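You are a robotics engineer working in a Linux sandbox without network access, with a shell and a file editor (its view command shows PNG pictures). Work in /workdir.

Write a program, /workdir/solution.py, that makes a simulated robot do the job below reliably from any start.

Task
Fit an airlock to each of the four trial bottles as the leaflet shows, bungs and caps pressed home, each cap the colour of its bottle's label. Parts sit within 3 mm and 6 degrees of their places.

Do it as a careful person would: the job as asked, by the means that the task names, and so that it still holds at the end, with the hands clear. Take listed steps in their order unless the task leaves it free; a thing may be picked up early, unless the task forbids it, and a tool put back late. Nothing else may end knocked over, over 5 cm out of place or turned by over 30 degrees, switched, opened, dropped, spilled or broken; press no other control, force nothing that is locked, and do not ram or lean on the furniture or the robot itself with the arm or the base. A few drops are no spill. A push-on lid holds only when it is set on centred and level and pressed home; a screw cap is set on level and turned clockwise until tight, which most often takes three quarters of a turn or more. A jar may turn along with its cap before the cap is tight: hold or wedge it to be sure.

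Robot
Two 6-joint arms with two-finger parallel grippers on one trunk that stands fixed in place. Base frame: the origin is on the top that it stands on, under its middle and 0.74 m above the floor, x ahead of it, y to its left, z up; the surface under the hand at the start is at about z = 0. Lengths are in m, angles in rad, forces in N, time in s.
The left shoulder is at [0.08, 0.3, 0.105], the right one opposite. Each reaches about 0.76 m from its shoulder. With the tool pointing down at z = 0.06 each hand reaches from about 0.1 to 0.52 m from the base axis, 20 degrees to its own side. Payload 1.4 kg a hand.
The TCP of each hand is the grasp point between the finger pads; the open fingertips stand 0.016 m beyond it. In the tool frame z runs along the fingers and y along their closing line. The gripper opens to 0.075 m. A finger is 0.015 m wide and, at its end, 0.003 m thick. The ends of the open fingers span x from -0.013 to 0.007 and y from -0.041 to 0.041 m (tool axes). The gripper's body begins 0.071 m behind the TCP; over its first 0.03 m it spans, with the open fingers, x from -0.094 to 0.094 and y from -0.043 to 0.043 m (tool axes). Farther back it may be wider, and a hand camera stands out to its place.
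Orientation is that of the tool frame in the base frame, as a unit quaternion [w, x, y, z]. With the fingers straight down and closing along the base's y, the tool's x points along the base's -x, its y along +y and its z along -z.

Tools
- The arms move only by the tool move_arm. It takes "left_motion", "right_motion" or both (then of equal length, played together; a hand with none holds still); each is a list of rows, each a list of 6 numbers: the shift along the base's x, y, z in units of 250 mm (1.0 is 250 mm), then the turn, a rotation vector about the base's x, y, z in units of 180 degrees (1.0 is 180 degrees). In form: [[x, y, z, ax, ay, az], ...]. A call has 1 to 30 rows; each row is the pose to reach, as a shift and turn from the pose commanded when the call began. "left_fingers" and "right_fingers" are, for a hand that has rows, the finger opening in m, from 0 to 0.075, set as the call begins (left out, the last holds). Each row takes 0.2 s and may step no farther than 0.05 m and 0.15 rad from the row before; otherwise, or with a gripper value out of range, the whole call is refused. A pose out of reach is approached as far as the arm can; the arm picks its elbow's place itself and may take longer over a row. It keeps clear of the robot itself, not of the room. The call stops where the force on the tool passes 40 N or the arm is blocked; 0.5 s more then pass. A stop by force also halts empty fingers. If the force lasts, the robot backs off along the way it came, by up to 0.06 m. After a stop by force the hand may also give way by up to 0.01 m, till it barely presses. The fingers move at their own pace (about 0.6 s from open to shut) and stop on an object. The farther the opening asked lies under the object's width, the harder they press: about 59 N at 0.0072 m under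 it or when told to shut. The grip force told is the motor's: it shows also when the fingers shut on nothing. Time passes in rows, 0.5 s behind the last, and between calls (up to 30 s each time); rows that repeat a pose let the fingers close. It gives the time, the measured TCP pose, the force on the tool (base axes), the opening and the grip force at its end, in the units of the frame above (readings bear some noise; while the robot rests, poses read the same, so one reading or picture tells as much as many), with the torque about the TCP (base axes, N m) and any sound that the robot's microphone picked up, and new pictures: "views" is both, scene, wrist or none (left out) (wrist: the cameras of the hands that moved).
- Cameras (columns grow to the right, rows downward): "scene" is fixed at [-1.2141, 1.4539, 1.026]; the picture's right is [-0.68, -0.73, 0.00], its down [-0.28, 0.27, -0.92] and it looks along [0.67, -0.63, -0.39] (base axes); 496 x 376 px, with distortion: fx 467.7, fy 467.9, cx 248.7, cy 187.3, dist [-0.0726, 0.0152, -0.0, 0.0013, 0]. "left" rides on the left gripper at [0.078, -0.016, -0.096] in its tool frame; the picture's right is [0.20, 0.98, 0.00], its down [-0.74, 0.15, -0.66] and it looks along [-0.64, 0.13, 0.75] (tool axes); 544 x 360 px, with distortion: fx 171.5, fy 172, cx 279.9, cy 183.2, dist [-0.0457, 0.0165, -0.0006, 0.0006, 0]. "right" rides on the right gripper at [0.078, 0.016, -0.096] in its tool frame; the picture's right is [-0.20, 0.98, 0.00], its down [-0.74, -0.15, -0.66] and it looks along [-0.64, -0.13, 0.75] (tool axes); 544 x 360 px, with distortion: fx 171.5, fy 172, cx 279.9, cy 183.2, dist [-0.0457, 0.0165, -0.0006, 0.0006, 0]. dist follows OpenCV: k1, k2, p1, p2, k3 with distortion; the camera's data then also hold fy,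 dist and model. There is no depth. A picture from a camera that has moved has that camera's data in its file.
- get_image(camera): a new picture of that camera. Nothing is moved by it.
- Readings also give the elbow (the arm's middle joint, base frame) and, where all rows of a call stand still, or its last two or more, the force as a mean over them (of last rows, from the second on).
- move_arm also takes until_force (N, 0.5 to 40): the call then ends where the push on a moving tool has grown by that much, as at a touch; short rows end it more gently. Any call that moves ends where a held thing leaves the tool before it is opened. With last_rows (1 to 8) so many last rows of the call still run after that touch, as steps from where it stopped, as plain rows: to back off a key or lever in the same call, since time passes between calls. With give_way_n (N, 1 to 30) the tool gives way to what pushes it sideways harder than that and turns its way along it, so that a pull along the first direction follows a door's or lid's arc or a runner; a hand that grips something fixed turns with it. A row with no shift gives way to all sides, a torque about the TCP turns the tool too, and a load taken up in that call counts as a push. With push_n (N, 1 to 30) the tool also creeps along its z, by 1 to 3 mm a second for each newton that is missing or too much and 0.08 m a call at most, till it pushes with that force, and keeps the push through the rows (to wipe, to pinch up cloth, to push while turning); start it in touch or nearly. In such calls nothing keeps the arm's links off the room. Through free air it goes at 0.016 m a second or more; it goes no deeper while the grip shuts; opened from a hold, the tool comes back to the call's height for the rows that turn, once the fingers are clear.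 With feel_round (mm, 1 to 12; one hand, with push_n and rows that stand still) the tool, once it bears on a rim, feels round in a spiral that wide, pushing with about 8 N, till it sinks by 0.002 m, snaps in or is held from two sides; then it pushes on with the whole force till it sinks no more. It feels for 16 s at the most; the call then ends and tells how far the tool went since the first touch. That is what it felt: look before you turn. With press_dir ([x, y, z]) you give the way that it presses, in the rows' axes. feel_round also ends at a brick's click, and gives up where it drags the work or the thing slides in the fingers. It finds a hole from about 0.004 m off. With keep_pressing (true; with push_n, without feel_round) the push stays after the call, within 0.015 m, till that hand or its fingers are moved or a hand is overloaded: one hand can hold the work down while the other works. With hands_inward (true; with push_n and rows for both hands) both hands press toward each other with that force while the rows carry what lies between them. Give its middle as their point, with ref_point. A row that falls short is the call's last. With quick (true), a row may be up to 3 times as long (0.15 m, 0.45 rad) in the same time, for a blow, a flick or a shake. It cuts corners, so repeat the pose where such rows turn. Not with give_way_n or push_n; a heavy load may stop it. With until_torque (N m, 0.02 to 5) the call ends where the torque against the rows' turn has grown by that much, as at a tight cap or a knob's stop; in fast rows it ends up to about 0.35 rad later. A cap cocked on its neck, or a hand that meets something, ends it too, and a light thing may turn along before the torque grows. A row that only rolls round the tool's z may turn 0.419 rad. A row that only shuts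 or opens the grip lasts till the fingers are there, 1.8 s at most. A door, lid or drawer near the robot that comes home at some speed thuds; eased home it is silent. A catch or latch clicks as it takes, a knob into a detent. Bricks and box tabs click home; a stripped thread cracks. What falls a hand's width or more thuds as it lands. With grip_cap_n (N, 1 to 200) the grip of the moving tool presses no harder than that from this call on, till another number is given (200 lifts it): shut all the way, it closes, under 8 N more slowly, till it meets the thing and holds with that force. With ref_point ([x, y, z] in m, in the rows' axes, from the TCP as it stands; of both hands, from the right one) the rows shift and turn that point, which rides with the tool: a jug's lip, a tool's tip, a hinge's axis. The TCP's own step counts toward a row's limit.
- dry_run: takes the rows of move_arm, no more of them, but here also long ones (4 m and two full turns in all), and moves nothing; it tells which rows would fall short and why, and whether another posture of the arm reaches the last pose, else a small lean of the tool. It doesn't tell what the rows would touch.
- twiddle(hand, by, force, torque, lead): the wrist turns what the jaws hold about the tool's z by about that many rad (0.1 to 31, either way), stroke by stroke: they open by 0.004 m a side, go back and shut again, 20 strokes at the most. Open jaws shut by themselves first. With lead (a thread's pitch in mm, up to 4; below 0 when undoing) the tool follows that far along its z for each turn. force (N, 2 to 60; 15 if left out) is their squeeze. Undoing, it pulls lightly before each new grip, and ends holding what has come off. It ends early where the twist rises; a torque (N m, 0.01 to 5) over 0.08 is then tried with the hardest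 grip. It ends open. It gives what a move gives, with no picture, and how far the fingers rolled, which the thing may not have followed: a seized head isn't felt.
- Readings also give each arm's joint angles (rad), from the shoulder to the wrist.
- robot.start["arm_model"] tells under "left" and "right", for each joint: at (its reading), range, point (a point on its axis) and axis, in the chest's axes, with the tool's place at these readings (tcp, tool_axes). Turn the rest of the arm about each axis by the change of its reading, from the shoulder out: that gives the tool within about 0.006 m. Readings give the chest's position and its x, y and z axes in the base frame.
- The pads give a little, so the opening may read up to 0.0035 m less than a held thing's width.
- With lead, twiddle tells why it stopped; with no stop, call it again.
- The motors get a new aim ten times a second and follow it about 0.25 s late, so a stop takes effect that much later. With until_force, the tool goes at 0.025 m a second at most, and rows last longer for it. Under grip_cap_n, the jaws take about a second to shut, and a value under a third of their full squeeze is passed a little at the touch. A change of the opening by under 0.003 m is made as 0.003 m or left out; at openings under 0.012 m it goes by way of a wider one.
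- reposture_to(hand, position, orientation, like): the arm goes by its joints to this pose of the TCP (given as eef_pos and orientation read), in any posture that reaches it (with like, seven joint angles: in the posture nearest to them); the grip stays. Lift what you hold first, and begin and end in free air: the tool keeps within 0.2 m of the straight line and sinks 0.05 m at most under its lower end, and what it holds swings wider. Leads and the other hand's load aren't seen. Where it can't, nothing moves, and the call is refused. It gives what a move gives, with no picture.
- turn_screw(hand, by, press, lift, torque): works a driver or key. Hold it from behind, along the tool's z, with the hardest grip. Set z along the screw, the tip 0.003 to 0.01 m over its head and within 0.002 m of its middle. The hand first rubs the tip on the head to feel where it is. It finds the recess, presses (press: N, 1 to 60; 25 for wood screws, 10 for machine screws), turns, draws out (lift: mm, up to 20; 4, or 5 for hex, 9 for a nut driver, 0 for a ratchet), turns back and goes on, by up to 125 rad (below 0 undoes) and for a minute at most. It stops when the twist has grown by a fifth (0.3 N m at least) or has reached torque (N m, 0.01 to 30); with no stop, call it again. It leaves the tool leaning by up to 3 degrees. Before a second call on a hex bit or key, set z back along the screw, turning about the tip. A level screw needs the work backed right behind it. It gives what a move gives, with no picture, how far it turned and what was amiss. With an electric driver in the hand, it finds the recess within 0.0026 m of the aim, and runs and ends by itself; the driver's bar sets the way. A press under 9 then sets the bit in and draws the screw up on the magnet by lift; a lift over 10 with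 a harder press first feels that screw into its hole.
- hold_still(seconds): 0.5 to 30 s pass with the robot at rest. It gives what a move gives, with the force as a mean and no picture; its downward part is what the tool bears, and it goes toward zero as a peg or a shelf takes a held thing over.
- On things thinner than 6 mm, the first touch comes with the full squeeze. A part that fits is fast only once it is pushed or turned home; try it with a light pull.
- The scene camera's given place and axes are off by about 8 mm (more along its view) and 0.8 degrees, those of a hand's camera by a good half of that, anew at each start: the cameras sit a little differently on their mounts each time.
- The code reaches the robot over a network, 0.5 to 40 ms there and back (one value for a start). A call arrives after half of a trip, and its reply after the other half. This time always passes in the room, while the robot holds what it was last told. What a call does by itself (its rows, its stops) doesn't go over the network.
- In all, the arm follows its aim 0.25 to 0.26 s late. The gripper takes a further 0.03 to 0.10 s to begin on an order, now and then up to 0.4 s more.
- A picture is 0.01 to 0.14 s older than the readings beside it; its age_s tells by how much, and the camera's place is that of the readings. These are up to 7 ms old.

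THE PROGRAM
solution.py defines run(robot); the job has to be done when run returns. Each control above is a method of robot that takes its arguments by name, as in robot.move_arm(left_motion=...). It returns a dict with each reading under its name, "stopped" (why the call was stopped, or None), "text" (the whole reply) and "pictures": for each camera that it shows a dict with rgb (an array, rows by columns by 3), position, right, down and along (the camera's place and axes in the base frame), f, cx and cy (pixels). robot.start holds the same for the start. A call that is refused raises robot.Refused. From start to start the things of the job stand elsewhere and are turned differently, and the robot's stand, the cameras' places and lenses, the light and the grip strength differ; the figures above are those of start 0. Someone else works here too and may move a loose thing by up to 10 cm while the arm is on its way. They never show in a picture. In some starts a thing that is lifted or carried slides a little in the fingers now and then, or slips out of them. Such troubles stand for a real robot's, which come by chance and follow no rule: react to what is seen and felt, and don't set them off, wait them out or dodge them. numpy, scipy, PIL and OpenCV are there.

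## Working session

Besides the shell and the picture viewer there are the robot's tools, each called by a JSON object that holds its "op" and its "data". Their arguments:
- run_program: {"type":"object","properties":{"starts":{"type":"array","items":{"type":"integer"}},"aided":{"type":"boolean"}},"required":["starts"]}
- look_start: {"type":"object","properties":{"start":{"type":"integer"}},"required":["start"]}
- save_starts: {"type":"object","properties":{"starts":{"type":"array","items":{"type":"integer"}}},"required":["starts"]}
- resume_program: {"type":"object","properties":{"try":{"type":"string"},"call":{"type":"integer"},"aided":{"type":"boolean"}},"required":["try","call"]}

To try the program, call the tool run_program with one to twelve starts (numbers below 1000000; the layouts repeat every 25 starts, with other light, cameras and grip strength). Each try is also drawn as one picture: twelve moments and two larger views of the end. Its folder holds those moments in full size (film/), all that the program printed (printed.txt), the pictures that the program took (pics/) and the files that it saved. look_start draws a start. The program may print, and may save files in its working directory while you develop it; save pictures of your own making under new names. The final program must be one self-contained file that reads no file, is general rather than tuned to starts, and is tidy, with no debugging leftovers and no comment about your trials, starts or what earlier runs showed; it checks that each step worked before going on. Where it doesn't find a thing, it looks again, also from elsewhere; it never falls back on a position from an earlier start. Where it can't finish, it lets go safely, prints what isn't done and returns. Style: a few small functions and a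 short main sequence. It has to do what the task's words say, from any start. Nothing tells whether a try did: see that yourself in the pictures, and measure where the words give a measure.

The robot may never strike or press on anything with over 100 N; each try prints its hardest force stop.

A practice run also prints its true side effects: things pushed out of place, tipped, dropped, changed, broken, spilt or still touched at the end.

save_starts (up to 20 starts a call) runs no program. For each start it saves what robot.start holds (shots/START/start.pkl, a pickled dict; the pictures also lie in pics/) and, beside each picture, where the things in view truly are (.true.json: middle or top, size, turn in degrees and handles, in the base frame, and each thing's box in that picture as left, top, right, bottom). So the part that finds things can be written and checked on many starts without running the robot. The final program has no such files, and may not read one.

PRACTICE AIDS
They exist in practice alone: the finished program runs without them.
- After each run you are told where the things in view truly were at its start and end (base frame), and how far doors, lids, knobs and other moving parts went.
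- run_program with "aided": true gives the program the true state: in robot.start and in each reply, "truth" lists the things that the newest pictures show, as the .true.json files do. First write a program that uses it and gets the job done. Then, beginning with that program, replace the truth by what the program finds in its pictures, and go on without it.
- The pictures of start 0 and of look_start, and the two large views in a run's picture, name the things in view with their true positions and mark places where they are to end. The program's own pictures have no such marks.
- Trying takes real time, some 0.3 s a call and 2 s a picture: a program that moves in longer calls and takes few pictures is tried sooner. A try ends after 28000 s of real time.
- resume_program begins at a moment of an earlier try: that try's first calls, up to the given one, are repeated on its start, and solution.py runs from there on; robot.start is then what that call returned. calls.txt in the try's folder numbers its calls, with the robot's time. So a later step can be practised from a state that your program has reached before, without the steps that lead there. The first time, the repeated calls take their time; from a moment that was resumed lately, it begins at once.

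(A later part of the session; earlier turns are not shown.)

```bash
cd /workdir && cat src/e_arms.py src/f_routes.py src/g_survey.py
```

```text
# ---------------------------------------------------------------------------- the arms

WIDE_OPEN = 0.075
FINGER = np.array([[7, 0, 11], [-6, 0, 11], [7, 3, 11], [-6, 3, 11], [7, 0, -80], [7, 28, -62], [7, 28, -82],
                   [-58, 0, -40], [-90, 0, -60], [-90, 28, -80]]) / 1000
PALM = np.array([[x, y, z] for x in (-94, 7) for y in (-46, 46) for z in (-66, -140)]) / 1000

# Balls (x, y, z, radius) that cover a finger, the rest of the hand, and the upper arm, forearm and wrist.
FINGER_BALLS = np.array([[4, 1, 11, 3], [-4, 1, 11, 3], [2, 3, 2, 5], [-9, 3, 1, 5], [0, 6, -11, 7], [-17, 6, -12, 7],
                         [-3, 9, -26, 11], [-28, 8, -27, 11], [-8, 14, -48, 17], [-44, 14, -52, 18],
                         [-76, 14, -69, 20], [-8, 14, -72, 18]]) / 1000
HAND_BALLS = np.array([[-18, 24, -82, 27], [-18, -24, -82, 27], [-68, 24, -82, 29], [-68, -24, -82, 29],
                       [-44, 0, -120, 37], [-44, 0, -166, 38], [5, 0, -124, 11], [30, 0, -121, 12],
                       [55, 0, -118, 17]]) / 1000
LINK_BALLS = {1: np.array([[0, 0, 190, 45], [0, 0, 264, 58]]) / 1000,
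              2: np.array([[-50, 0, 50, 50], [-60, 0, 100, 40], [-60, 0, 150, 40], [-60, 0, 200, 40]]) / 1000,
              3: np.array([[0, 0, 0, 47], [-66, 0, 74, 44], [-40, 0, 30, 38]]) / 1000}
CAMERA_BALL = np.array([0, 0, -0.018, 0.021])
STIFFNESS = np.array([70, 70, 70, 9, 9, 9])     # of the joints, in N m per rad
FOOT = Scene([Thing(cone(0, 0.118, 0.056) + box(0.038, 0.101, 0, 0.06), np.eye(4))])
UPPER_ARM = Scene([Thing(cone(0, 0.264, 0.033), np.eye(4))])


class Trouble(Exception):
    """A step did not go as planned, near this place."""

    def __init__(self, what, place=BLOCK.place):
        super().__init__(what)
        self.place = place * [1, 1, 0] + 0.045 * UP


def eased(count):
    share = np.arange(1, count + 1) / count
    return share * share * (3 - 2 * share)


class Arm:
    """One arm: its readings, what it holds, and its moves, all in true poses in the board's frame."""

    def __init__(self, robot, side):
        self.robot, self.side, self.other, self.table_colour = robot, side, None, None
        self.shunned = [np.full(6, 9.0)]        # joint angles that the arm failed to get to
        self.load, self.grip, self.radius, self.heard = None, None, 0, ""
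        self.foot = np.array([*robot.start["arm_model"][side]["point"][0][:2], 0])
        self.take(robot.start)
        self.aim = self.reading
        picture = robot.start["pictures"][side]
        axes = Rotation.from_matrix(np.transpose([picture[k] for k in ("right", "down", "along")])).as_matrix()
        self.model = Calibration(frame(self.foot), inverse(self.reading) @ frame(picture["position"] - self.foot, axes))

    def take(self, reply):
        rotation = Rotation.from_quat(np.roll(reply[self.side + "_orientation"], -1)).as_matrix()
        self.reading = frame(np.array(reply[self.side + "_eef_pos"]) - self.foot, rotation)
        self.joints, self.opening = joints_for(self.reading), reply[self.side + "_gripper_width"]

    @property
    def tool(self):
        return self.model.tool(self.joints)

    def send(self, aims, fingers=None, **options):
        """Play aims, given as the arm would read them. Returns why it stopped, if it did."""
        if fingers is not None:
            options[self.side + "_fingers"] = float(np.clip(fingers, 0, WIDE_OPEN))
        for first in range(0, len(aims), 30):
            rows = step_between(self.aim, np.array(aims[first:first + 30])) / np.repeat([0.25, np.pi], 3)
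            try:
                reply = self.robot.move_arm(**{self.side + "_motion": rows.tolist()}, **options)
            except self.robot.Refused as refusal:
                return str(refusal)
            self.take(reply)
            self.other.take(reply)
            self.aim, self.heard = aims[first:first + 30][-1], self.heard + str(reply.get("heard", ""))
            stopped = reply["stopped"] or next((reply[key] for key in reply if "out of reach" in key), None)
            if stopped:
                self.aim = self.reading
                return stopped
            if self.load and fingers is None and not self.holds():
                return f"the {self.load.kind.name} has slipped"

    def swing(self, joints, **options):
        """Go straight in joint space."""
        start = joints_for(self.aim)
        samples = tool_at(start + np.linspace(0, 1, 21)[:, None] * (joints - start))
        steps = step_between(samples[:-1], samples[1:])
        count = int(30 * max(length(steps[:, :3]).max() / 0.04, length(steps[:, 3:]).max() / 0.13)) + 1
        aims = tool_at(start + np.append(eased(count), 1)[:, None] * (joints - start))
        stopped = self.send(aims, **options)
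        miss = step_between(self.aim, self.reading)
        self.aim = nudged(self.aim, 0.5 * miss)
        if stopped or length(miss[:3]) > 0.02 or length(miss[3:]) > 0.1:
            self.aim = self.reading
            raise self.held_up(joints, stopped or "it fell short")

    def move(self, aims):
        stopped = self.send(aims)
        if stopped:
            raise self.held_up(self.joints, stopped)

    def held_up(self, joints, why):
        """The trouble to report. The posture is shunned from now on, unless it is only that the load slipped."""
        if not self.load or self.holds():
            self.shunned.append(joints)
        return Trouble(f"the {self.side} arm was held up: {why}", self.tool[:3, 3])

    def step_to(self, tool):
        step = step_between(self.reading, tool_at(np.nan_to_num(self.model.joints(tool), nan=0)))
        if joint_slack(self.model.joints(tool)) < -0.03:
            raise Trouble(f"the {self.side} arm cannot reach that far")
        return step

    def glide(self, tool, pace=0.012):
        """Go straight to a pose nearby, making up for what the arm misses its aim by at present."""
        step = self.step_to(tool)
        count = int(1.5 * max(length(step[:3]) / pace, length(step[3:]) / 0.1)) + 1
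        self.move(nudged(self.aim, np.append(eased(count), 1)[:, None] * step))

    def settle(self, tool, point=np.zeros(3), tolerance=0.0005):
        """Bring a point of the hand right over its place. Friction repeats itself if the hand comes from above."""
        for attempt in range(5):
            miss = carry(tool, point[None])[0] - carry(self.tool, point[None])[0]
            if attempt and length(miss[:2]) < tolerance and abs(miss[2]) < 0.0015:
                return
            aim = nudged(self.aim, self.step_to(tool) * (0.8 if attempt else 1))
            self.move(shifted(aim, np.array([[0.005], [0.005], [0.0025], [0], [0]]) * UP))

    def bent(self, joints, point, force):
        """The aim that makes the soft joints, at these angles, press the point straight down."""
        links = self.model.links(joints)[..., :6, :, :]
        axes = (links[..., :3, :3] @ AXES[..., None])[..., 0]
        return joints - force * np.cross(axes, point[..., None, :] - links[..., :3, 3])[..., 2] / STIFFNESS

    def press(self, joints, point, force):
        """Returns whether the arm could build up the force."""
        start, end = joints_for(self.aim), self.bent(joints, point, force)
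        count = int(np.abs(end - start).max() / 0.03) + 2
        return not self.send(tool_at(start + np.append(eased(count), 1)[:, None] * (end - start)))

    def set_fingers(self, opening, **options):
        self.send([self.aim] * 2, opening, **options)

    def grab(self, part, radius):
        """Close the fingers on a part where it has this radius."""
        self.send([self.aim] * 7, fingers=0, grip_cap_n=part.kind.squeeze)
        self.load, self.grip, self.radius = part, inverse(self.tool) @ part.pose, radius
        self.grip[1, 3] = 0
        if not self.holds():
            raise Trouble(f"the fingers did not get the {part.kind.name}")

    def holds(self):
        return -0.009 < self.opening - 2 * self.radius < 0.004 and self.opening > 0.003

    def tip(self):
        """The held part's lower end, in the tool's frame."""
        return self.grip[:3, 3] - self.load.kind.half_length * self.grip[:3, 2]

    def tool_joints(self, pose):
        """The joint angles that bring the held part to a pose."""
        return self.model.joints(pose @ inverse(self.grip))

    def look(self):
        picture = self.robot.get_image(camera=self.side)["pictures"][self.side]
        view = View(picture, self.joints, self.model.camera(self.joints), self.table_colour)
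        self.blank_out(view)
        return view

    def blank_out(self, view):
        """Mark what this hand covers in a view."""
        for corners in (PALM, *((FINGER + [0, self.opening / 2, 0]) * [1, side, 1] for side in (1, -1))):
            hull = cv2.convexHull(view.project(carry(self.tool, corners)).round().astype(np.int32))
            cv2.fillConvexPoly(view.free, hull, 0)
            cv2.polylines(view.free, [hull], True, 0, 4)

    def held(self):
        """The part in the fingers, if any, at its present pose."""
        if self.load:
            self.load.pose = self.tool @ self.grip
        return [self.load] if self.load else []

    def balls(self, links, opening):
        """Centres and radii of balls that cover the arm, given the frames of its links."""
        finger = FINGER_BALLS + [0, opening / 2, 0, 0]
        camera = np.append(carry(self.model.mount, CAMERA_BALL[None, :3]), CAMERA_BALL[3])
        hand = np.vstack([finger, finger * [1, -1, 1, 1], HAND_BALLS, camera])
        groups = {**LINK_BALLS, 6: hand}
        centres = np.concatenate([carry(links[..., i, :, :], group[:, :3]) for i, group in groups.items()], -2)
        return centres, np.concatenate([group[:, 3] for group in groups.values()])

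    def readiness(self, joints):
        """From 0 to 1: how far joint angles are from the arm's limits and from those that it failed to get to."""
        apart = length(np.nan_to_num(joints)[..., None, :] - self.shunned).min(-1)
        return ramp(joint_slack(joints), 0.03, 0.2) * ramp(apart, 0.1, 0.5)

    def own_room(self, joints, opening):
        """How far the wrist and the hand keep from this arm's foot and upper arm, as the robot reckons it."""
        links, first = link_frames(joints), len(LINK_BALLS[1]) + len(LINK_BALLS[2])
        centres, radii = self.balls(links, opening)
        centres, radii = centres[..., first:, :], radii[first:]
        beside_arm = carry(inverse(links[..., 1, :, :]), centres)
        return np.minimum(FOOT.gaps(centres, radii), UPPER_ARM.gaps(beside_arm, radii)).min(-1)

    def clearance(self, joints, scene):
        """The least distance of the arm and its load from the scene and from the arm itself."""
        gaps = scene.gaps(*self.balls(self.model.links(joints), self.opening)).min(-1)
        gaps = np.minimum(gaps, self.own_room(joints, self.opening) + 0.008)
        if self.load:
            balls, poses = self.load.kind.balls, self.model.tool(joints) @ self.grip
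            gaps = np.minimum(gaps, scene.gaps(carry(poses, balls[:, :3]), balls[:, 3]).min(-1))
        return gaps

    def as_thing(self):
        centres, radii = self.balls(self.model.links(self.joints), self.opening)
        return Thing(Shape(np.c_[centres, np.outer(radii, [1, 1, 0.85]), np.ones(len(radii))], []), np.eye(4))
# ---------------------------------------------------------------------------- routes


def free_lines(arm, starts, ends, scene, margins):
    """Which straight lines in joint space keep their distance; it may be less at their two ends."""
    starts, ends = np.broadcast_arrays(starts, ends)
    span = np.abs(ends - starts) @ [0.45, 0.45, 0.35, 0.25, 0.18, 0.12]
    share = np.linspace(0, 1, int(span.max() / 0.025) + 3)
    along = span[:, None] * share
    needed = np.minimum(margins[0] + 0.08 * along, margins[1] + 0.08 * (span[:, None] - along)).clip(None, 0.018)
    joints = starts[:, None] + share[:, None] * (ends - starts)[:, None]
    slack = joint_slack(joints)
    within = slack >= np.minimum(slack[:, :1], slack[:, -1:]).clip(None, 0.1) - 0.05
    return (within & (arm.clearance(joints, scene) >= needed)).all(1)


def route(arm, goal, scene):
    """Joint angles to pass on the way to the goal, found among random stops in between; none if it is barred."""
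    start = arm.joints
    first, last = arm.clearance(np.array([start, goal]), scene) - 0.002
    if free_lines(arm, start[None], goal, scene, (first, last))[0]:
        return [goal]
    for spread in (0.2, 0.35, 0.6):
        stops = start + RANDOM.uniform(0, 1, (300, 1)) * (goal - start) + RANDOM.normal(0, spread, (300, 6))
        stops = stops.clip(JOINT_LOW + 0.12, JOINT_HIGH - 0.12)
        stops = stops[(arm.clearance(stops, scene) > 0.025) & (joint_slack(stops) > 0.11)]
        stops = stops[np.argsort(length(stops - start) + length(stops - goal))[:60]]
        if not len(stops):
            continue
        early = free_lines(arm, start, stops, scene, (first, 1))
        late = free_lines(arm, stops, goal, scene, (1, last))
        if (early & late).any():
            return [stops[np.argmax(early & late)], goal]
        for stop in stops[early][:8] if late.any() else []:
            joined = free_lines(arm, stop, stops[late][:12], scene, (1, 1))
            if joined.any():
                return [stop, stops[late][np.argmax(joined)], goal]
    return []


def follow(arm, stops):
    if not stops:
        raise Trouble(f"there is no free way for the {arm.side} arm")
    for joints in stops:
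        if np.abs(joints - arm.joints).max() > 0.02:
            arm.swing(joints)
# ---------------------------------------------------------------------------- the first look round

# Poses of the left hand (x, y, z in the base frame, yaw and pitch in degrees); the right hand mirrors them.
SURVEY = [(0.46, 0.36, 0.19, 20, 20), (0.37, 0.40, 0.16, 120, -20), (0.44, 0.17, 0.19, 100, -25),
          (0.39, 0.18, 0.19, -40, 40), (0.35, 0.32, 0.16, -110, -30), (0.32, 0.39, 0.15, -80, -30),
          (0.16, 0.14, 0.20, -80, 35), (0.17, 0.15, 0.18, -10, 20), (0.25, 0.30, 0.17, -30, 15),
          (0.18, 0.43, 0.15, 20, 10)]
REST = (0.22, 0.42, 0.27, 25, 40)
UNSEEN = [Thing(box(1, 1, -0.2, 0.1) + box(0.2, 1, 0, 1, x=0.78), np.eye(4)),                # parts and back wall
          Thing(box(0.07, 0.25, 0, 0.15) + box(0.07, 0.29, 0, 0.13), frame([0.27, 0, 0]))]    # bottles and rack


def posture(arm, pose):
    x, y, z, yaw, pitch = np.array(pose) * ([1, -1, 1, -1, 1] if arm.side == "right" else 1)
    return joints_for(frame([x, y, z] - arm.foot, hand_rotation(*np.radians([yaw, pitch]))))


def look_round(arm):
    """Pictures from all survey poses, on ways that are safe wherever the board lies."""
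    scene, views = Scene(UNSEEN), []
    arm.swing(joints_for(frame(arm.reading[:3, 3] + 0.05 * UP, turn([0, -0.15, 0]) @ arm.reading[:3, :3])),
              fingers=WIDE_OPEN)
    for pose in [*SURVEY, REST]:
        with suppress(Trouble):
            follow(arm, route(arm, posture(arm, pose), scene))
        views.append(arm.look())
    return views
```

```bash
cd /workdir && cat src/h_grasps.py src/i_bench.py
```

```text
# ---------------------------------------------------------------------------- choosing grasps

YAWS = np.radians(np.arange(-180, 180, 10))
PITCHES = np.radians([*range(-140, -60, 10), *range(-60, 60, 5), *range(60, 141, 10)])
LIFT, ROOM = 0.04, 0.006
FINGERTIP = np.array([[0.007, 0, 0.013], [-0.006, 0, 0.013]])


def grasps(kind):
    """Tool poses in the part's frame, by grip, hold and yaw about its axis, and how good each hold is."""
    pitch, depth = (a.ravel() for a in np.meshgrid(PITCHES, [0.003, 0.007, 0.01]))
    pinch = np.c_[np.full_like(depth, -0.001), 0 * depth, depth]
    down = np.c_[np.sin(pitch), 0 * pitch, np.cos(pitch)]
    height = kind.grips[:, :1] + dot(FINGERTIP[:, None] - pinch, down).max(0)
    poses = frame(height[..., None, None] * UP, hand_rotation(YAWS, pitch[:, None])) @ frame(-pinch)[:, None]
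    liking = (1 - (depth / 0.014) ** 3) * (1 - 0.2 * np.abs(np.abs(pitch) - 0.5))
    return poses, liking * 0.85 ** np.arange(len(kind.grips))[:, None]


def comfort(arm, tools, radius, scene, force=0):
    """From 0 to 1: how far the arm is from its limits and from other things, at each pose and above it."""
    joints = arm.model.joints(shifted(tools[..., None, :, :], np.linspace(0, LIFT, 3)[:, None] * UP))
    ease = arm.readiness(joints).min(-1) * ramp(np.abs(tools[..., 2, 1]), 0.8, 0)
    able = ease > 0
    if able.any():
        pressing = arm.bent(joints[able, 0], tools[able, :3, 3], force)
        centres, radii = arm.balls(arm.model.links(joints[able]), 2 * (radius + ROOM))
        gaps = scene.gaps(centres, radii)
        room = ramp((gaps / np.clip(0.5 * radii, 0.002, 0.012)).min((1, 2)), 0.2, 1.2) * (0.7 + 10 * gaps.mean((1, 2)))
        room *= ramp(arm.own_room(joints[able], 2 * (radius + ROOM)).min(1), 0.002, 0.018)
        ease[able] *= room * ramp(joint_slack(pressing), -0.1, 0.08)
    return ease


class Stop:
    """A pose for a part, with the comfort of each arm's grasps there."""

    def __init__(self, bench, part, pose, force=0, without=None):
        self.part, self.pose, (self.grasps, self.liking) = part, pose, grasps(part.kind)
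        scene = Scene(bench.things(part, without))
        self.ease = np.array([[comfort(arm, tools, radius, scene, force)
                               for tools, radius in zip(pose @ self.grasps, part.kind.grips[:, 1])]
                              for arm in bench.arms])


class Move:
    """The best way for either arm to bring a part from one stop to another."""

    def __init__(self, bench, start, end):
        merits = np.sqrt(start.ease.max(-1) * end.ease.max(-1)) * start.liking
        side, grip, hold = np.unravel_index(merits.argmax(), merits.shape)
        self.merit, self.arm, self.part, self.goal = merits.max(), bench.arms[side], start.part, end.pose
        self.grasp = start.grasps[grip, hold, start.ease[side, grip, hold].argmax()]
        self.radius = start.part.kind.grips[grip, 1]


def best_of(moves):
    return max(moves, key=lambda move: move.merit)


def spare_poses(bench, part, away_from=None):
    """Ways to lay the part down, or to stand it up, at a few roomy and level spots near it."""
    spots = np.mgrid[-0.25:0.13:0.015, -0.48:0.46:0.015, 0:1].reshape(3, -1).T
    spots[:, 2], level = ground_height(spots), turn(YAWS[::4, None] * UP)[:, 0]
    spots = spots[np.ptp(ground_height(spots[:, None] + (part.kind.half_length + 0.015) * level), axis=1) == 0]
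    scene, chosen = Scene([thing for thing in bench.things(part) if thing not in (MAT, TABLE)]), []
    merit = 2 * scene.gaps(spots, part.kind.half_length + 0.02) + scene.gaps(spots + 0.09 * UP, 0.06)
    merit -= 0.05 * length(spots - part.place) + (length(spots - away_from.place) < 0.18 if away_from else 0)
    for _ in range(3):
        chosen.append(spots[merit.argmax()])
        merit[length(spots - chosen[-1]) < 0.1] = -1
    if part.kind is BODY:
        axes = level
    elif part.axis[2] < -0.5:
        axes = np.vstack([level, UP, -UP])
    else:
        axes = UP[None] if part.kind is CAP else np.vstack([level, UP])
    return resting(part.kind, frame_along(np.array(chosen)[:, None], axes).reshape(-1, 4, 4))


def detour(bench, part, end=None, away_from=None):
    """The best move to a spare pose, such that the part can go on from there to the end."""
    start, moves = Stop(bench, part, part.pose), []
    for stop in (Stop(bench, part, pose) for pose in spare_poses(bench, part, away_from)):
        moves.append(Move(bench, start, stop))
        moves[-1].merit *= 0.05 + 0.7 * (Move(bench, stop, end).merit if end else 0)
    return best_of(moves)


def clearing(bench, part):
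    """Moves that take a neighbour away from the part, rated by how much easier that makes it to get at."""
    for neighbour in [other for other in bench.loose if 0 < length(other.place - part.place) < 0.15]:
        move = detour(bench, neighbour, away_from=part)
        move.merit *= 0.1 + Stop(bench, part, part.pose, without=neighbour).ease.max()
        yield move


def plan(bench, parts, goal):
    """Move one of the parts to the goal; failing that, to where it is easier to take, or clear its neighbour."""
    end = Stop(bench, parts[0], goal, parts[0].kind.push)
    move = best_of(Move(bench, Stop(bench, part, part.pose), end) for part in parts)
    if move.merit < 0.35:
        move = best_of([move] + [detour(bench, part, end) for part in parts])
    if move.merit < 0.02:
        move = best_of([move, *clearing(bench, move.part)])
    if not move.merit:
        raise Trouble("neither hand can get at the part")
    return move
# ---------------------------------------------------------------------------- the bench

SEARCH_PLACES = [np.array([x, y, 0.02]) for x in (-0.19, 0.08) for y in (-0.42, -0.26, -0.09, 0.09, 0.26, 0.42)]
ROUND_ABOUT = 0.012 * np.vstack([np.zeros(3), np.eye(3), -np.eye(3)])


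class Bench:
    """What is known of the arms, the furniture and the parts."""

    def __init__(self, robot):
        self.arms = left, right = Arm(robot, "left"), Arm(robot, "right")
        left.other, right.other = right, left
        self.fixtures, self.loose, self.fitted, self.not_there = list(FURNITURE), [], [], []
        self.strictness = 1.0       # lowered whenever a whole search fails

    def survey(self):
        """Calibrate both arms and find the parts. Returns the colours of the labels."""
        views = [view for arm in self.arms for view in self.take_bearings(arm)]
        self.fixtures.append(find_leaflet(views, Scene(FURNITURE)))
        for _ in range(2):
            self.find_missing(views)
        return read_labels(views, Scene(FURNITURE))[0]

    def take_bearings(self, arm):
        views, scene = look_round(arm), Scene(FURNITURE)
        arm.model.find_board(views)
        arm.model.fit(views, [MAT, RACK, BLOCK], scene, [28, 22, 16, 12], keep=False)
        arm.model.fit(views, LANDMARKS, scene, [9, 6, 4, 3, 2, 2])
        arm.table_colour = table_colour(views, scene)
        for view in views:
            view.table_colour = arm.table_colour
        foot = arm.model.foot[:3, 3] * [1, 1, 0]
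        self.fixtures.append(Thing(cone(0, 0.15, 0.055) + box(0.045, 0.105, 0, 0.025), frame(foot)))
        self.fixtures.append(Thing(cone(0, 0.9, 0.04), frame(foot - arm.foot)))
        return views

    def things(self, *but):
        """All that stands on the table."""
        return self.fixtures + [part for part in self.loose + self.fitted if part not in but]

    def around(self, arm, *but):
        """All that an arm has to keep clear of."""
        return self.things(*but) + [arm.other.as_thing()]

    def landmarks(self):
        return LANDMARKS + [part for part in self.fitted if part.kind in (BUNG, BODY)]

    def missing(self):
        wanted = list(ALL_PARTS)
        for part in self.loose + self.fitted + [arm.load for arm in self.arms if arm.load]:
            wanted.remove((part.kind, part.colour))
        return wanted

    def find_missing(self, views):
        found = find_parts(self.missing(), views, self.things() + self.not_there, 0.33 * self.strictness)
        for part in found:
            part.sure = part.kind is not CUP or turn_closed_end_up(part, views, Scene(self.things())) > 1
        self.loose += found

    def search(self, near):
        """Look over the table, from a place outward, until no part is missing."""
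        views = []
        for place in [near] + sorted(SEARCH_PLACES, key=lambda place: length(place - near)):
            if not self.missing():
                return
            views += self.look_at(place, UP, 0.22)
            if len(views) > 1:
                self.find_missing(views)
        self.not_there, self.strictness = [], 0.85 * self.strictness

    def go(self, arm, joints):
        """Bring the arm to these joint angles, after the other arm has made way if it must."""
        line = np.linspace(arm.joints, joints, 12)[1:]
        crowded = arm.clearance(line, Scene([arm.other.as_thing()])).min() < 0.015
        stops = [] if crowded else route(arm, joints, Scene(self.around(arm)))
        if not stops:
            self.park(arm.other)
        follow(arm, stops or route(arm, joints, Scene(self.around(arm))))

    def park(self, arm):
        follow(arm, route(arm, posture(arm, REST), Scene(self.around(arm))))

    def back_off(self, arm):
        """Draw the hand out straight: upward with a load, else on the line that gets it clear soonest."""
        tool, share = arm.tool, np.linspace(0, 1, 5)[:, None]
        ways = np.vstack([UP] if arm.load else [share * UP - (1 - share) * tool[:3, 2], tool[:3, 0], tool[:3, 0] + UP])
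        lines = shifted(tool, unit(ways)[:, None] * np.arange(0, 0.08, 0.005)[:, None])
        joints = arm.model.joints(lines)
        room = arm.clearance(np.nan_to_num(joints), Scene(self.around(arm)))
        room = np.where(joint_slack(joints) > 0, room.clip(None, 0.014), -0.02)
        best = np.argmax(room.sum(1) + 10 * room[:, 1:9].min(1))
        if room[best].argmax():
            arm.glide(lines[best, room[best].argmax()])

    def look(self, arm):
        view = arm.look()
        held = [part for each in self.arms for part in each.held()]
        arm.model.fit([view], self.landmarks(), Scene(self.around(arm) + held), [4, 3, 2, 2])
        return view

    def viewpoint(self, arm, place, axis, distance, subject):
        """A merit and joint angles for a clear view of a place, slanting down and about along the axis."""
        ways, rolls = unit(RANDOM.normal(0, 1, (8000, 3)) + UP), RANDOM.uniform(-np.pi, np.pi, (8000, 1))
        cameras = frame_along(place + ways * distance * RANDOM.uniform(0.9, 1.7, (8000, 1)), -ways)
        cameras[:, :3, :3] @= turn(rolls * UP) @ turn([-0.45, 0, 0])
        joints = np.vstack([arm.joints, arm.model.joints(cameras @ inverse(arm.model.mount))])
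        joints = joints[arm.readiness(joints) > 0.5]
        cameras = arm.model.camera(joints)
        sight, travel = cameras[:, :3, 3] - place, length(joints - arm.joints)
        aside = unit(carry(inverse(cameras), place[None])[:, 0]) - [0, -0.435, 0.9]
        merit = (ramp(length(aside * [0.5, 1, 1]), 0.22, 0.12)
                 * ramp(np.abs(unit(sight) @ axis), 0.1, 0.75) * ramp(np.abs(unit(sight)[:, 2] - 0.6), 0.6, 0.15)
                 * ramp(np.abs(length(sight) - distance), 0.35, 0.02) * ramp(travel, 12, 0))
        best, screens = np.argsort(-merit)[:600], Scene(self.around(arm, subject))
        scene = Scene(self.around(arm) + [Thing(arm.other.as_thing().shape, frame(-LIFT * UP))])
        merit = merit[best] * ramp(arm.clearance(joints[best], scene), 0.02, 0.03)
        merit *= np.mean([~screens.hides(point, cameras[best, :3, 3]) for point in place + ROUND_ABOUT], 0) ** 2
        return merit.max(), joints[best[merit.argmax()]]

    def look_at(self, place, axis, distance, subject=None):
        """A picture of a place by the nearer empty hand that can get a good one, if any can."""
        for arm in sorted(self.arms * 2, key=lambda arm: length(arm.model.foot[:3, 3] - place)):
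            merit, joints = (0, None) if arm.load else self.viewpoint(arm, place, axis, distance, subject)
            if merit > 0.04:
                with suppress(Trouble):
                    follow(arm, route(arm, joints, Scene(self.around(arm))))
                    return [self.look(arm)]
        return []
```

```bash
cd /workdir && cat src/c_vision.py src/d_parts.py
```

```text
# ---------------------------------------------------------------------------- pictures


def ramp(value, low, high):
    return np.clip((value - low) / (high - low), 0, 1)


def pick_pixels(image, pixels):
    pixels = pixels.astype(np.float32).reshape(-1, pixels.shape[-2], 2)
    return cv2.remap(image, pixels, None, cv2.INTER_LINEAR, borderMode=cv2.BORDER_REPLICATE)


class View:
    """A hand camera's picture, with the camera's true pose as far as it is known."""

    def __init__(self, picture, joints, pose, table=None):
        self.image = cv2.GaussianBlur(picture["rgb"].astype(np.float32), (0, 0), 0.7)
        self.focus, self.centre = np.array([picture["f"], picture["fy"]]), np.array([picture["cx"], picture["cy"]])
        self.distortion, self.joints, self.pose = picture["dist"], joints, pose
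        self.free = np.ones(self.image.shape[:2], np.uint8)
        self.maps, self.table_colour = {}, table

    @property
    def eye(self):
        return self.pose[:3, 3]

    def project(self, points):
        local = (points - self.eye) @ self.pose[:3, :3]
        flat = local[..., :2] / np.maximum(local[..., 2:], 1e-3)
        k1, k2, p1, p2, _ = self.distortion
        square = np.minimum(dot(flat, flat), 6)[..., None]
        scale = 1 + k1 * square + k2 * square ** 2 + 2 * (flat @ [p2, p1])[..., None]
        return self.focus * (flat * scale + square * [p2, p1]) + self.centre

    def shows(self, pixels):
        """Which pixels lie in the picture and clear of the camera's own hand."""
        corner = np.array(self.free.shape[::-1]) - 3
        column, row = np.moveaxis(np.clip(pixels, 0, corner).astype(int), -1, 0)
        return ((pixels > 2) & (pixels < corner)).all(-1) & (self.free[row, column] > 0)

    def sees(self, points, scene):
        seen = self.shows(self.project(points))
        seen[seen] = ~scene.hides(self.eye, points[seen])
        return seen

    def likeness(self, colour):
        if colour not in self.maps:
            self.maps[colour] = colour_map(self, colour).astype(np.float32)
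        return self.maps[colour]


def colour_map(view, colour):
    """How much each pixel looks like a material, judged against the colour of the table."""
    if colour in ("wood", "not wood"):
        wood = ramp(view.image[..., 0] - 0.8 * view.image[..., 2], 10, 80)
        return wood if colour == "wood" else 1 - wood
    relative = (view.image + 8) / (view.table_colour + 8)
    red, light, blue = np.moveaxis(np.log(relative), -1, 0)
    red, blue = red - light, blue - light
    crimson = ramp(blue + 0.3 * red, 0.15, 0.27)
    pale = ramp(relative @ [-0.69, 0, 1], 0.33, 0.62) * ramp(blue - red, 0.75, 0.6)
    return {"bung": lambda: ramp(red + blue, 0.17, 0.35) * ramp(red, 0.1, 0.3) * (1 - crimson),
            "body": lambda: ramp(red, -0.42, -0.32) * (ramp(relative @ [-3.15, 2.63, 1.11], 0, 1.2)
                                                       + 0.3 * pale * ramp(red, -0.05, -0.22)),
            "cup": lambda: ramp(red, -0.3, -0.16) * ramp(red, 0.2, 0) * (0.8 * pale * ramp(blue - red, 0.05, 0.2)
                                                                         + 0.2 * ramp(light, -0.6, -0.2)),
            "red": lambda: ramp(red + blue, 0.35, 0.55) * crimson,
            "yellow": lambda: ramp(blue, -0.25, -0.5) * ramp(red, 0.3, 0.15) * ramp(red, -0.4, -0.2),
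            "green": lambda: ramp(red, -0.28, -0.45) * ramp(blue, 0.15, 0),
            "blue": lambda: ramp(blue, 0.33, 0.48) * ramp(red, -0.15, -0.3)}[colour]()


def table_colour(views, scene):
    spots = np.mgrid[-0.25:0.3:0.02, -0.56:0.52:0.02, 0:1].reshape(3, -1).T + 0.002 * UP
    spots = spots[(np.abs(spots[:, :2]) > MAT_HALF + 0.02).any(1)]
    return np.median(np.vstack([pick_pixels(view.image, view.project(spots))[0, view.sees(spots, scene)]
                                for view in views]), 0)


def find_leaflet(views, scene):
    """Slide the leaflet along the mat, in steps of 1 mm, to where the pictures show its two sides."""
    across, width = np.arange(-0.4, 0.4, 0.001), round(2000 * LEAFLET_HALF)
    points = carry(LEAFLET.pose, np.array([[[0.002, y, z] for z in np.arange(0.01, 0.2, 0.01)] for y in across]))
    edges, seen = 0, 0.5
    for view in views:
        weight = view.sees(points, scene) * ramp(length(points - view.eye), 0.5, 0.15)
        contrast = length(np.gradient(pick_pixels(view.image, view.project(points)), axis=0))
        edges, seen = edges + (weight * np.tanh(contrast / 8)).sum(1), seen + weight.sum(1)
    middle = across[np.argmax((edges / seen)[:-width] + (edges / seen)[width:]) + width // 2]
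    return Thing(LEAFLET.shape, shifted(LEAFLET.pose, [0, middle, 0]))


def outline(view, thing, scene):
    """The visible points of a thing's outline, their pixels, outward normals and pixel gradients."""
    points, along, outward = thing.contour(view.eye)
    seen = view.sees(points, scene)
    points, along, outward = points[seen], along[seen], outward[seen]
    pixels = view.project(points)
    normals = unit(view.project(points + 1e-4 * along) - pixels) @ [[0, 1], [-1, 0]]
    rate = dot(view.project(points + 1e-4 * outward) - pixels, normals)[:, None] / 1e-4
    return points, pixels, normals * np.sign(rate), outward * np.abs(rate)


def edge_offsets(view, colour, pixels, normals, reach):
    """How far along each normal the colour ends, in pixels, and how clearly. Pale parts may show any edge."""
    steps, pale = np.arange(-reach - 2, reach + 2.1, 0.5), colour in ("body", "cup")
    lines = pixels[:, None] + steps[:, None] * normals[:, None]
    colours = sum(pick_pixels(view.image, lines + normals[:, None] @ [[0, by], [-by, 0]]) for by in (-1.2, 0, 1.2)) / 3
    like = pick_pixels(view.likeness(colour), lines)
    contrast = length(colours[:, 5:-3] - colours[:, 3:-5]) * view.shows(lines[:, 4:-4])
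    fall = like[:, :-8] - like[:, 8:]
    contrast *= 2.5 * ramp(fall, -0.2, 0.1) if pale else ramp(fall, 0, 0.3)
    steps, each = steps[4:-4], np.arange(len(pixels))
    best = np.argmax(np.sqrt(contrast) * np.exp(-0.5 * (steps / reach) ** 2), 1).clip(1, len(steps) - 2)
    best = (best + np.argmax([contrast[each, best + i] for i in (-1, 0, 1)], 0) - 1).clip(1, len(steps) - 2)
    before, peak, after = (contrast[each, best + i] for i in (-1, 0, 1))
    fine = np.clip(0.5 * (before - after) / np.minimum(before - 2 * peak + after, -1e-6), -0.5, 0.5)
    return steps[best] + 0.5 * fine, ramp(peak, 4, 20) * (peak >= np.maximum(before, after))


def edge_evidence(view, things, scene, reach, pivot):
    """Normal equations for the nudge about the pivot that brings the things onto their edges."""
    weight, pull = np.zeros((6, 6)), np.zeros(6)
    for thing in things:
        points, pixels, normals, gradients = outline(view, thing, scene)
        if len(points):
            near = max(1, 0.15 / length(points - view.eye).mean())
            offsets, clarity = edge_offsets(view, thing.colour, pixels, normals, near * reach)
            spread = near * max(0.5, reach / 3)
            slopes = np.c_[gradients, np.cross(points - pivot, gradients)]
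            trust = clarity / (1 + (offsets / spread) ** 2) ** 2 / (3 * (spread / near) ** 2)
            weight, pull = weight + (slopes.T * trust) @ slopes, pull + slopes.T @ (trust * offsets)
    return weight, pull


def softened(weight, pull, spread):
    """The evidence that is left once an independent error of this spread is allowed for."""
    soft = np.linalg.inv(np.eye(6) + weight * spread ** 2)
    return soft @ weight, soft @ pull


# ---------------------------------------------------------------------------- calibration

ERROR_SPREAD = np.repeat([0.02, 0.02, 0.05, 0.05, 0.006, 0.006], 3)     # foot, joint zeros, camera mount
PLAY = np.repeat([0.0005, 0.0015], 3)                                   # what no such error explains


class Calibration:
    """An arm's true foot, joint zeros and camera mount, found from the board's edges in its pictures."""

    def __init__(self, foot, mount):
        self.rough_foot, self.rough_mount = foot, mount
        self.errors, self.records = np.zeros(18), []

    @property
    def foot(self):
        return nudged(self.rough_foot, self.errors[:6])

    @property
    def mount(self):
        return nudged(self.rough_mount, self.errors[12:])

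    def links(self, joints):
        return self.foot @ link_frames(joints + self.errors[6:12])

    def tool(self, joints):
        return self.links(joints)[..., 6, :, :]

    def joints(self, tool):
        return joints_for(inverse(self.foot) @ tool) - self.errors[6:12]

    def camera(self, joints):
        return self.tool(joints) @ self.mount

    def find_board(self, views):
        """Move the origin to where the pictures best show the dark mat on the wooden table."""
        share = np.linspace(-1, 1, 15)
        rim = np.array([[t, side] for t in share for side in (-1, 1)] + [[side, t] for t in share for side in (-1, 1)])
        band = np.pad(np.vstack([rim * (MAT_HALF + 0.025), rim * (MAT_HALF - 0.025)]), [(0, 0), (0, 1)])
        middles = np.mgrid[0.22:0.45:0.01, -0.16:0.165:0.01, 0:1].reshape(3, -1).T
        wood, seen = 0, 0
        for view in views:
            pixels = view.project(middles[:, None] + band)
            shown = view.shows(pixels)
            wood, seen = wood + shown * pick_pixels(view.likeness("wood"), pixels), seen + shown
        outside, inside = np.split((wood - seen * np.sum(wood) / np.sum(seen)) / (seen + 1), 2, axis=1)
        self.rough_foot = shifted(self.rough_foot, -middles[np.argmax((outside - inside).sum(1))])
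        for view in views:
            view.pose = self.camera(view.joints)

    def fit(self, views, marks, scene, reaches, keep=True):
        """Take in the views, narrowing the search for edges step by step, and correct their poses."""
        for reach in reaches:
            evidence = [edge_evidence(view, marks, scene, reach, view.eye) for view in views]
            fresh = [(view.joints, view.pose, *softened(weight, -pull, PLAY))
                     for view, (weight, pull) in zip(views, evidence)]
            self.solve(self.records + fresh)
            for view, (joints, pose, weight, pull) in zip(views, fresh):
                step = step_between(pose, self.camera(joints))
                view.pose = nudged(pose, step + PLAY ** 2 * (pull - weight @ step))
        self.records += fresh * keep

    def solve(self, records):
        joints, poses, weights, pulls = map(np.array, zip(*records))
        errors, steps = self.errors, []
        for change in np.vstack([np.zeros(18), 1e-5 * np.eye(18)]):
            self.errors = errors + change
            steps.append(step_between(poses, self.camera(joints)))
        slopes = np.moveaxis((np.array(steps[1:]) - steps[0]) / 1e-5, 0, 1)
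        weight = (slopes @ weights @ slopes.swapaxes(1, 2)).sum(0) + np.diag(ERROR_SPREAD ** -2)
        pull = (slopes @ (pulls[..., None] - weights @ steps[0][..., None])).sum(0)[:, 0]
        self.errors = errors + np.linalg.solve(weight, pull - errors / ERROR_SPREAD ** 2)
# ---------------------------------------------------------------------------- the parts


class Kind:
    """A kind of part, with z up as it is fitted and lengths in mm.

    sections: bottom, top and their radii. grips: heights down to which the fingers reach, with the radii there.
    seat: height of its middle over the neck as it is let go. entry: how far it goes in to get there.
    squeeze and push: the forces, in N, to hold it and to bring it home.
    """

    def __init__(self, name, sections, grips, seat, entry, squeeze, push):
        sections = np.array(sections) / 1000
        self.grips, self.seat, self.entry = np.array(grips) / 1000, seat / 1000, entry / 1000
        self.squeeze, self.push = squeeze, push
        self.name, self.shape = name, sum((cone(*s) for s in sections[1:]), cone(*sections[0]))
        rims = np.c_[sections[:, :2].ravel(), sections[:, 2:].ravel()]
        self.half_length, self.radius = rims.max(0)
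        heights = np.linspace(-1, 1, int(self.half_length / 0.003) + 2) * (self.half_length - 0.002)
        radii = np.interp(heights, *rims.T)
        self.balls, self.weight_height = np.c_[np.outer(heights, UP), radii], heights @ radii / radii.sum()
        self.balls[:, 3] = np.minimum(radii, self.half_length - np.abs(heights) + 0.006)
        self.skin = np.array([[r * np.cos(t), r * np.sin(t), h] for h, r in [*rims, *zip(heights, radii)]
                              for t in np.linspace(0, 2 * np.pi, 20, endpoint=False)])
        self.outlines = np.array([self.outline_from(angle) for angle in np.radians(np.arange(5, 180, 10))])

    def outline_from(self, angle, count=48):
        """Evenly spread points and normals of the outline, for an eye that far from z toward x."""
        eye, thing = 0.25 * np.array([np.sin(angle), 0, np.cos(angle)]), Thing(self.shape, np.eye(4))
        points, _, outward = thing.contour(eye)
        outer = ~Scene([thing]).hides(eye, eye + 2 * (points + 0.0015 * outward - eye))
        points, outward = points[outer], outward[outer]
        rays, chosen = unit(points - eye), [0]
        while len(chosen) < count:
            chosen.append(np.argmin((rays @ rays[chosen].T).max(1)))
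        return points[chosen], outward[chosen]


BUNG = Kind("bung", [(-15.5, 0, 11.2, 14), (0, 15.5, 16.3, 16.3)],
            grips=[(6, 16.3), (-8, 16.3)], seat=0, entry=15.5, squeeze=20, push=25)
BODY = Kind("body", [(-46, -20, 4, 4), (-20, -15, 7, 7), (-15, -5, 7, 17), (-5, 46, 17, 17)],
            grips=[(2, 17), (18, 17), (35, 17), (-40, 4)], seat=35.3, entry=26, squeeze=30, push=10)
CUP = Kind("cup", [(-19, 19, 11, 10.4)],
           grips=[(11, 10.5), (0, 10.7), (-12, 11)], seat=72, entry=31, squeeze=12, push=0)
CAP = Kind("cap", [(-7.5, 7.5, 20.3, 20.3)],
           grips=[(-5, 20.3)], seat=78, entry=11, squeeze=28, push=25)
CAP_COLOURS = ("red", "yellow", "green", "blue")
ALL_PARTS = [(BUNG, "bung"), (BODY, "body"), (CUP, "cup")] * 4 + [(CAP, colour) for colour in CAP_COLOURS]


class Part(Thing):
    def __init__(self, kind, pose, colour):
        super().__init__(kind.shape, pose, colour)
        self.kind, self.sure = kind, True


def ground_height(points, block=True, inset=0.0):
    x, y = points[..., 0], points[..., 1]
    on_mat = (np.abs(x) < MAT_HALF[0] - inset) & (np.abs(y) < MAT_HALF[1] - inset)
    on_block = (np.maximum(np.abs(x - BLOCK.place[0]), np.abs(y - BLOCK.place[1])) < BLOCK_HALF) & block
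    return np.where(on_block, BLOCK_TOP, MAT_TOP * on_mat)


def resting(kind, poses):
    """The poses, raised or lowered until the part touches the ground.

    A body's stem stands in the block's holes. A cup that fell off the mat lies up against it, so it gets some leeway.
    """
    points, rise = carry(poses, kind.skin), poses[..., 2, 2, None]
    ground = ground_height(points, (kind is not BODY) | (rise < 0.95), 0.004 * (kind is CUP) * (np.abs(rise) < 0.5))
    return shifted(poses, (ground - points[..., 2]).max(-1)[..., None] * UP)


def toppled(kind, poses):
    """The resting poses, tilted until the part's weight sinks no farther."""
    tilts = np.pad([[0, 0]] + [[np.cos(t), np.sin(t)] for t in np.arange(8) * np.pi / 4], [(0, 0), (3, 1)])
    for angle in [0.05] * 12 + [0.025, 0.012, 0.006]:
        tries = resting(kind, nudged(poses[:, None], angle * tilts))
        heights = tries[..., 2, 3] + kind.weight_height * tries[..., 2, 2] + 0.001 * angle * length(tilts)
        poses = tries[np.arange(len(poses)), heights.argmin(1)]
    return poses


def view_weights(views, place, scene):
    """How much each view can tell about a place; the six best count."""
    weights = np.array([view.sees(place[None], scene)[0] * ramp(length(view.eye - place), 0.6, 0.15) ** 2
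                        for view in views])
    return weights * (weights >= np.sort(weights)[-6:][0])


def borders(kind, poses, view, fringe):
    """Pixels just inside and just outside the outline of each pose, and which of them the view shows."""
    places, axes = poses[:, :3, 3], poses[:, :3, 2]
    to_eye = unit(view.eye - places)
    side = unit(np.cross(axes, to_eye))
    facing = frame(places, np.stack([np.cross(side, axes), side, axes], -1))
    outlines = kind.outlines[(np.degrees(np.arccos(0.999 * dot(axes, to_eye))) // 10).astype(int)]
    points, outward = carry(facing, outlines[:, 0]), outlines[:, 1] @ facing[:, :3, :3].swapaxes(1, 2)
    inside, outside = view.project(points - fringe * outward), view.project(points + fringe * outward)
    return inside, outside, view.shows(inside) & view.shows(outside) & (points[..., 2] > ground_height(points) - 0.003)


def match(part, poses, views, weights, fringe=0.002):
    """How well the part's colour ends within the fringe of each pose's outline: 1 at best, 0 for nothing."""
    score, seen = np.zeros(len(poses)), 0.15
    for view, weight in zip(views, weights):
        if weight > 0:
            inside, outside, shown = borders(part.kind, poses, view, fringe)
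            contrast = pick_pixels(view.likeness(part.colour), inside) - pick_pixels(view.likeness(part.colour), outside)
            score = score + weight * (np.tanh(2.5 * contrast) * shown).mean(1)
            seen = seen + weight * shown.mean(1)
    return score / seen


def edge_match(part, poses, views):
    """How much of each pose's outline runs along edges, whatever lies behind the part."""
    score = 0
    for view in views:
        inside, outside, shown = borders(part.kind, poses, view, 0.0012)
        middle, along = (inside + outside) / 2, (outside - inside) @ [[0, 0.5], [-0.5, 0]]
        across, lengthwise = (length(pick_pixels(view.image, a) - pick_pixels(view.image, b))
                              for a, b in ((inside, outside), (middle - along, middle + along)))
        clarity = np.tanh((across - lengthwise) / (15 + lengthwise))
        clarity *= 0.5 + 0.5 * pick_pixels(view.likeness(part.colour), inside)
        score = score + np.where(shown, clarity, 0.25).mean(1) / len(views)
    return score


def overlap(kind, poses, scene):
    """From 0 to 1: how far the core of a part at each pose runs into other things."""
    core = kind.balls[kind.balls[:, 3] > 0.01, :3]
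    return ramp(scene.gaps(carry(poses, core)).min(-1), 0.004, -0.002)


def refine(part, poses, views, scene, tether=0):
    """Give the part the free resting pose, from about these groups of poses, that fits the views best.

    The tether is what each metre from its present place costs. Returns the score.
    """
    weights = view_weights(views, part.place, scene)
    for count, fringe in zip((12, 8, 5, 4, 3, 2, 1), (0.007, 0.005, 0.004, 0.003, 0.002, 0.002, 0.0015)):
        poses = resting(part.kind, poses)
        scores = match(part, poses.reshape(-1, 4, 4), views, weights, fringe).reshape(poses.shape[:2])
        scores -= overlap(part.kind, poses, scene) + tether * length(poses[..., :3, 3] - part.place)
        order = np.argsort(-scores.max(1))[:count]
        leaders = toppled(part.kind, poses[order, scores.argmax(1)[order]])
        slides = RANDOM.normal(0, fringe, (len(leaders), 40, 6)) * [0.5, 0.5, 0, 0, 0, 20]
        poses = nudged(leaders[:, None], slides * (np.arange(40) > 0)[:, None])
    part.pose = poses[0, 0]
    return scores.max()


def rough_poses(kind, near):
    """Groups of poses about a place, one group for each way that a part may lie or stand."""
    lying = [[np.cos(t), np.sin(t), rise] for t in np.arange(16) * np.pi / 8 for rise in (0, 0.6)]
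    axes = [UP] if kind is CAP else [UP, -UP] + lying
    span = np.linspace(-1, 1, 7) * (0.7 * kind.half_length + 0.005)
    return frame_along(near + np.array([[x, y, 0] for x in span for y in span]), np.array(axes)[:, None])


def colour_votes(colour, grid, views):
    """How much more the views show of the colour at each grid point than round about."""
    votes, seen = 0, 0.15
    for view in views:
        pixels = view.project(grid)
        weight = view.shows(pixels) * ramp(length(grid - view.eye), 0.6, 0.15) ** 2
        votes, seen = votes + weight * pick_pixels(view.likeness(colour), pixels), seen + weight
    return cv2.GaussianBlur(votes / seen, (0, 0), 1) - cv2.GaussianBlur(votes / seen, (0, 0), 5)


def likely_places(kind, colour, views, scene):
    """Free places on the table where the colour stands out, the likeliest first."""
    grid = np.moveaxis(np.mgrid[-0.36:0.35:0.006, -0.62:0.54:0.006, 0:1], 0, -1)[:, :, 0]
    grid[..., 2] = ground_height(grid) + 0.014
    votes = np.max([colour_votes(colour, grid + rise * UP, views) for rise in [0] + [0.04] * (kind is BODY)], 0)
    votes *= scene.gaps(grid) > 0.004
    peaks = (votes == cv2.dilate(votes, np.ones((7, 7)))) & (votes > 0.08)
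    return grid[peaks][np.argsort(-votes[peaks])]


def find_parts(wanted, views, known, least_score):
    """As many of the wanted parts (kind, colour) as the views show besides the known things."""
    scene, guesses, found = Scene(known), [], []
    for kind, colour in dict.fromkeys(wanted):
        tries = 3 * wanted.count((kind, colour)) + (10 if kind in (BODY, CUP) else 2)
        for place in likely_places(kind, colour, views, scene)[:tries]:
            part = Part(kind, frame(place), colour)
            guesses.append((refine(part, rough_poses(kind, place), views, scene), part))
    for score, part in sorted(guesses, key=lambda guess: -guess[0]):
        short = sum(other.colour == part.colour for other in found) < wanted.count((part.kind, part.colour))
        if score > least_score and short and overlap(part.kind, part.pose, Scene(known + found)) < 0.3:
            found.append(part)
    return found


def snap_to_edges(part, view, others):
    """Slide a resting part onto its edges in a view."""
    start, trust = part.pose, np.diag(np.array([0.003, 0.003, 0.0002, 0.01, 0.01, 0.1]) ** -2)
    for reach in (4, 3, 2, 2):
        weight, pull = softened(*edge_evidence(view, [part], Scene(others + [part]), reach, part.place), PLAY / 2)
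        part.pose = nudged(part.pose, np.linalg.solve(weight + trust, pull + trust @ step_between(part.pose, start)))


def turn_closed_end_up(part, views, scene):
    """Let a cup's z point to its closed end: the open one shows a dark bore in a bright rim. Returns how clearly."""
    spokes = turn(np.arange(16)[:, None] * np.pi / 8 * UP)[:, None, 0] * np.arange(0, 0.0125, 0.001)[:, None]
    evidence = 0.05 * part.axis[2]
    for view, end in itertools.product(views, (1, -1)):
        face = carry(part.pose, spokes + end * part.kind.half_length * UP)
        weight = ramp(end * unit(view.eye - face[0, 0]) @ part.axis, 0.25, 0.6) * view_weights([view], face[0, 0], scene)
        shade = pick_pixels(view.image, view.project(face))[..., 2] + 10
        rim, bore = np.percentile(shade[:, 6:].max(1), 25), np.percentile(shade[:, :5], 30)
        evidence += end * weight[0] * np.clip((1.1 - rim / bore) / 0.1, -2, 1)
    part.pose = frame_along(part.place, part.axis * (1 if evidence >= 0 else -1))
    return abs(evidence)


def read_labels(views, scene):
    """The colours of the bottles' labels, in the order of NECKS."""
    around = np.array([[0.036 * np.cos(t), 0.036 * np.sin(t), -depth]
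                       for t in np.arange(0, 2 * np.pi, 0.15) for depth in np.arange(0.05, 0.12, 0.004)])
    shares = np.zeros((len(NECKS), len(CAP_COLOURS)))
    for (i, neck), view in itertools.product(enumerate(NECKS), views):
        seen = view.sees(neck + around, scene) & (dot(unit(view.eye - neck - around), around * [1, 1, 0]) > 0.018)
        shares[i] += [pick_pixels(view.likeness(c), view.project(neck + around))[0] @ seen for c in CAP_COLOURS]
    shares = (shares + 1) / (shares + 1).sum(0)
    order = max(itertools.permutations(range(len(NECKS))), key=lambda order: shares[range(len(NECKS)), order].sum())
    return [CAP_COLOURS[i] for i in order], shares[range(len(NECKS)), order].min()
```

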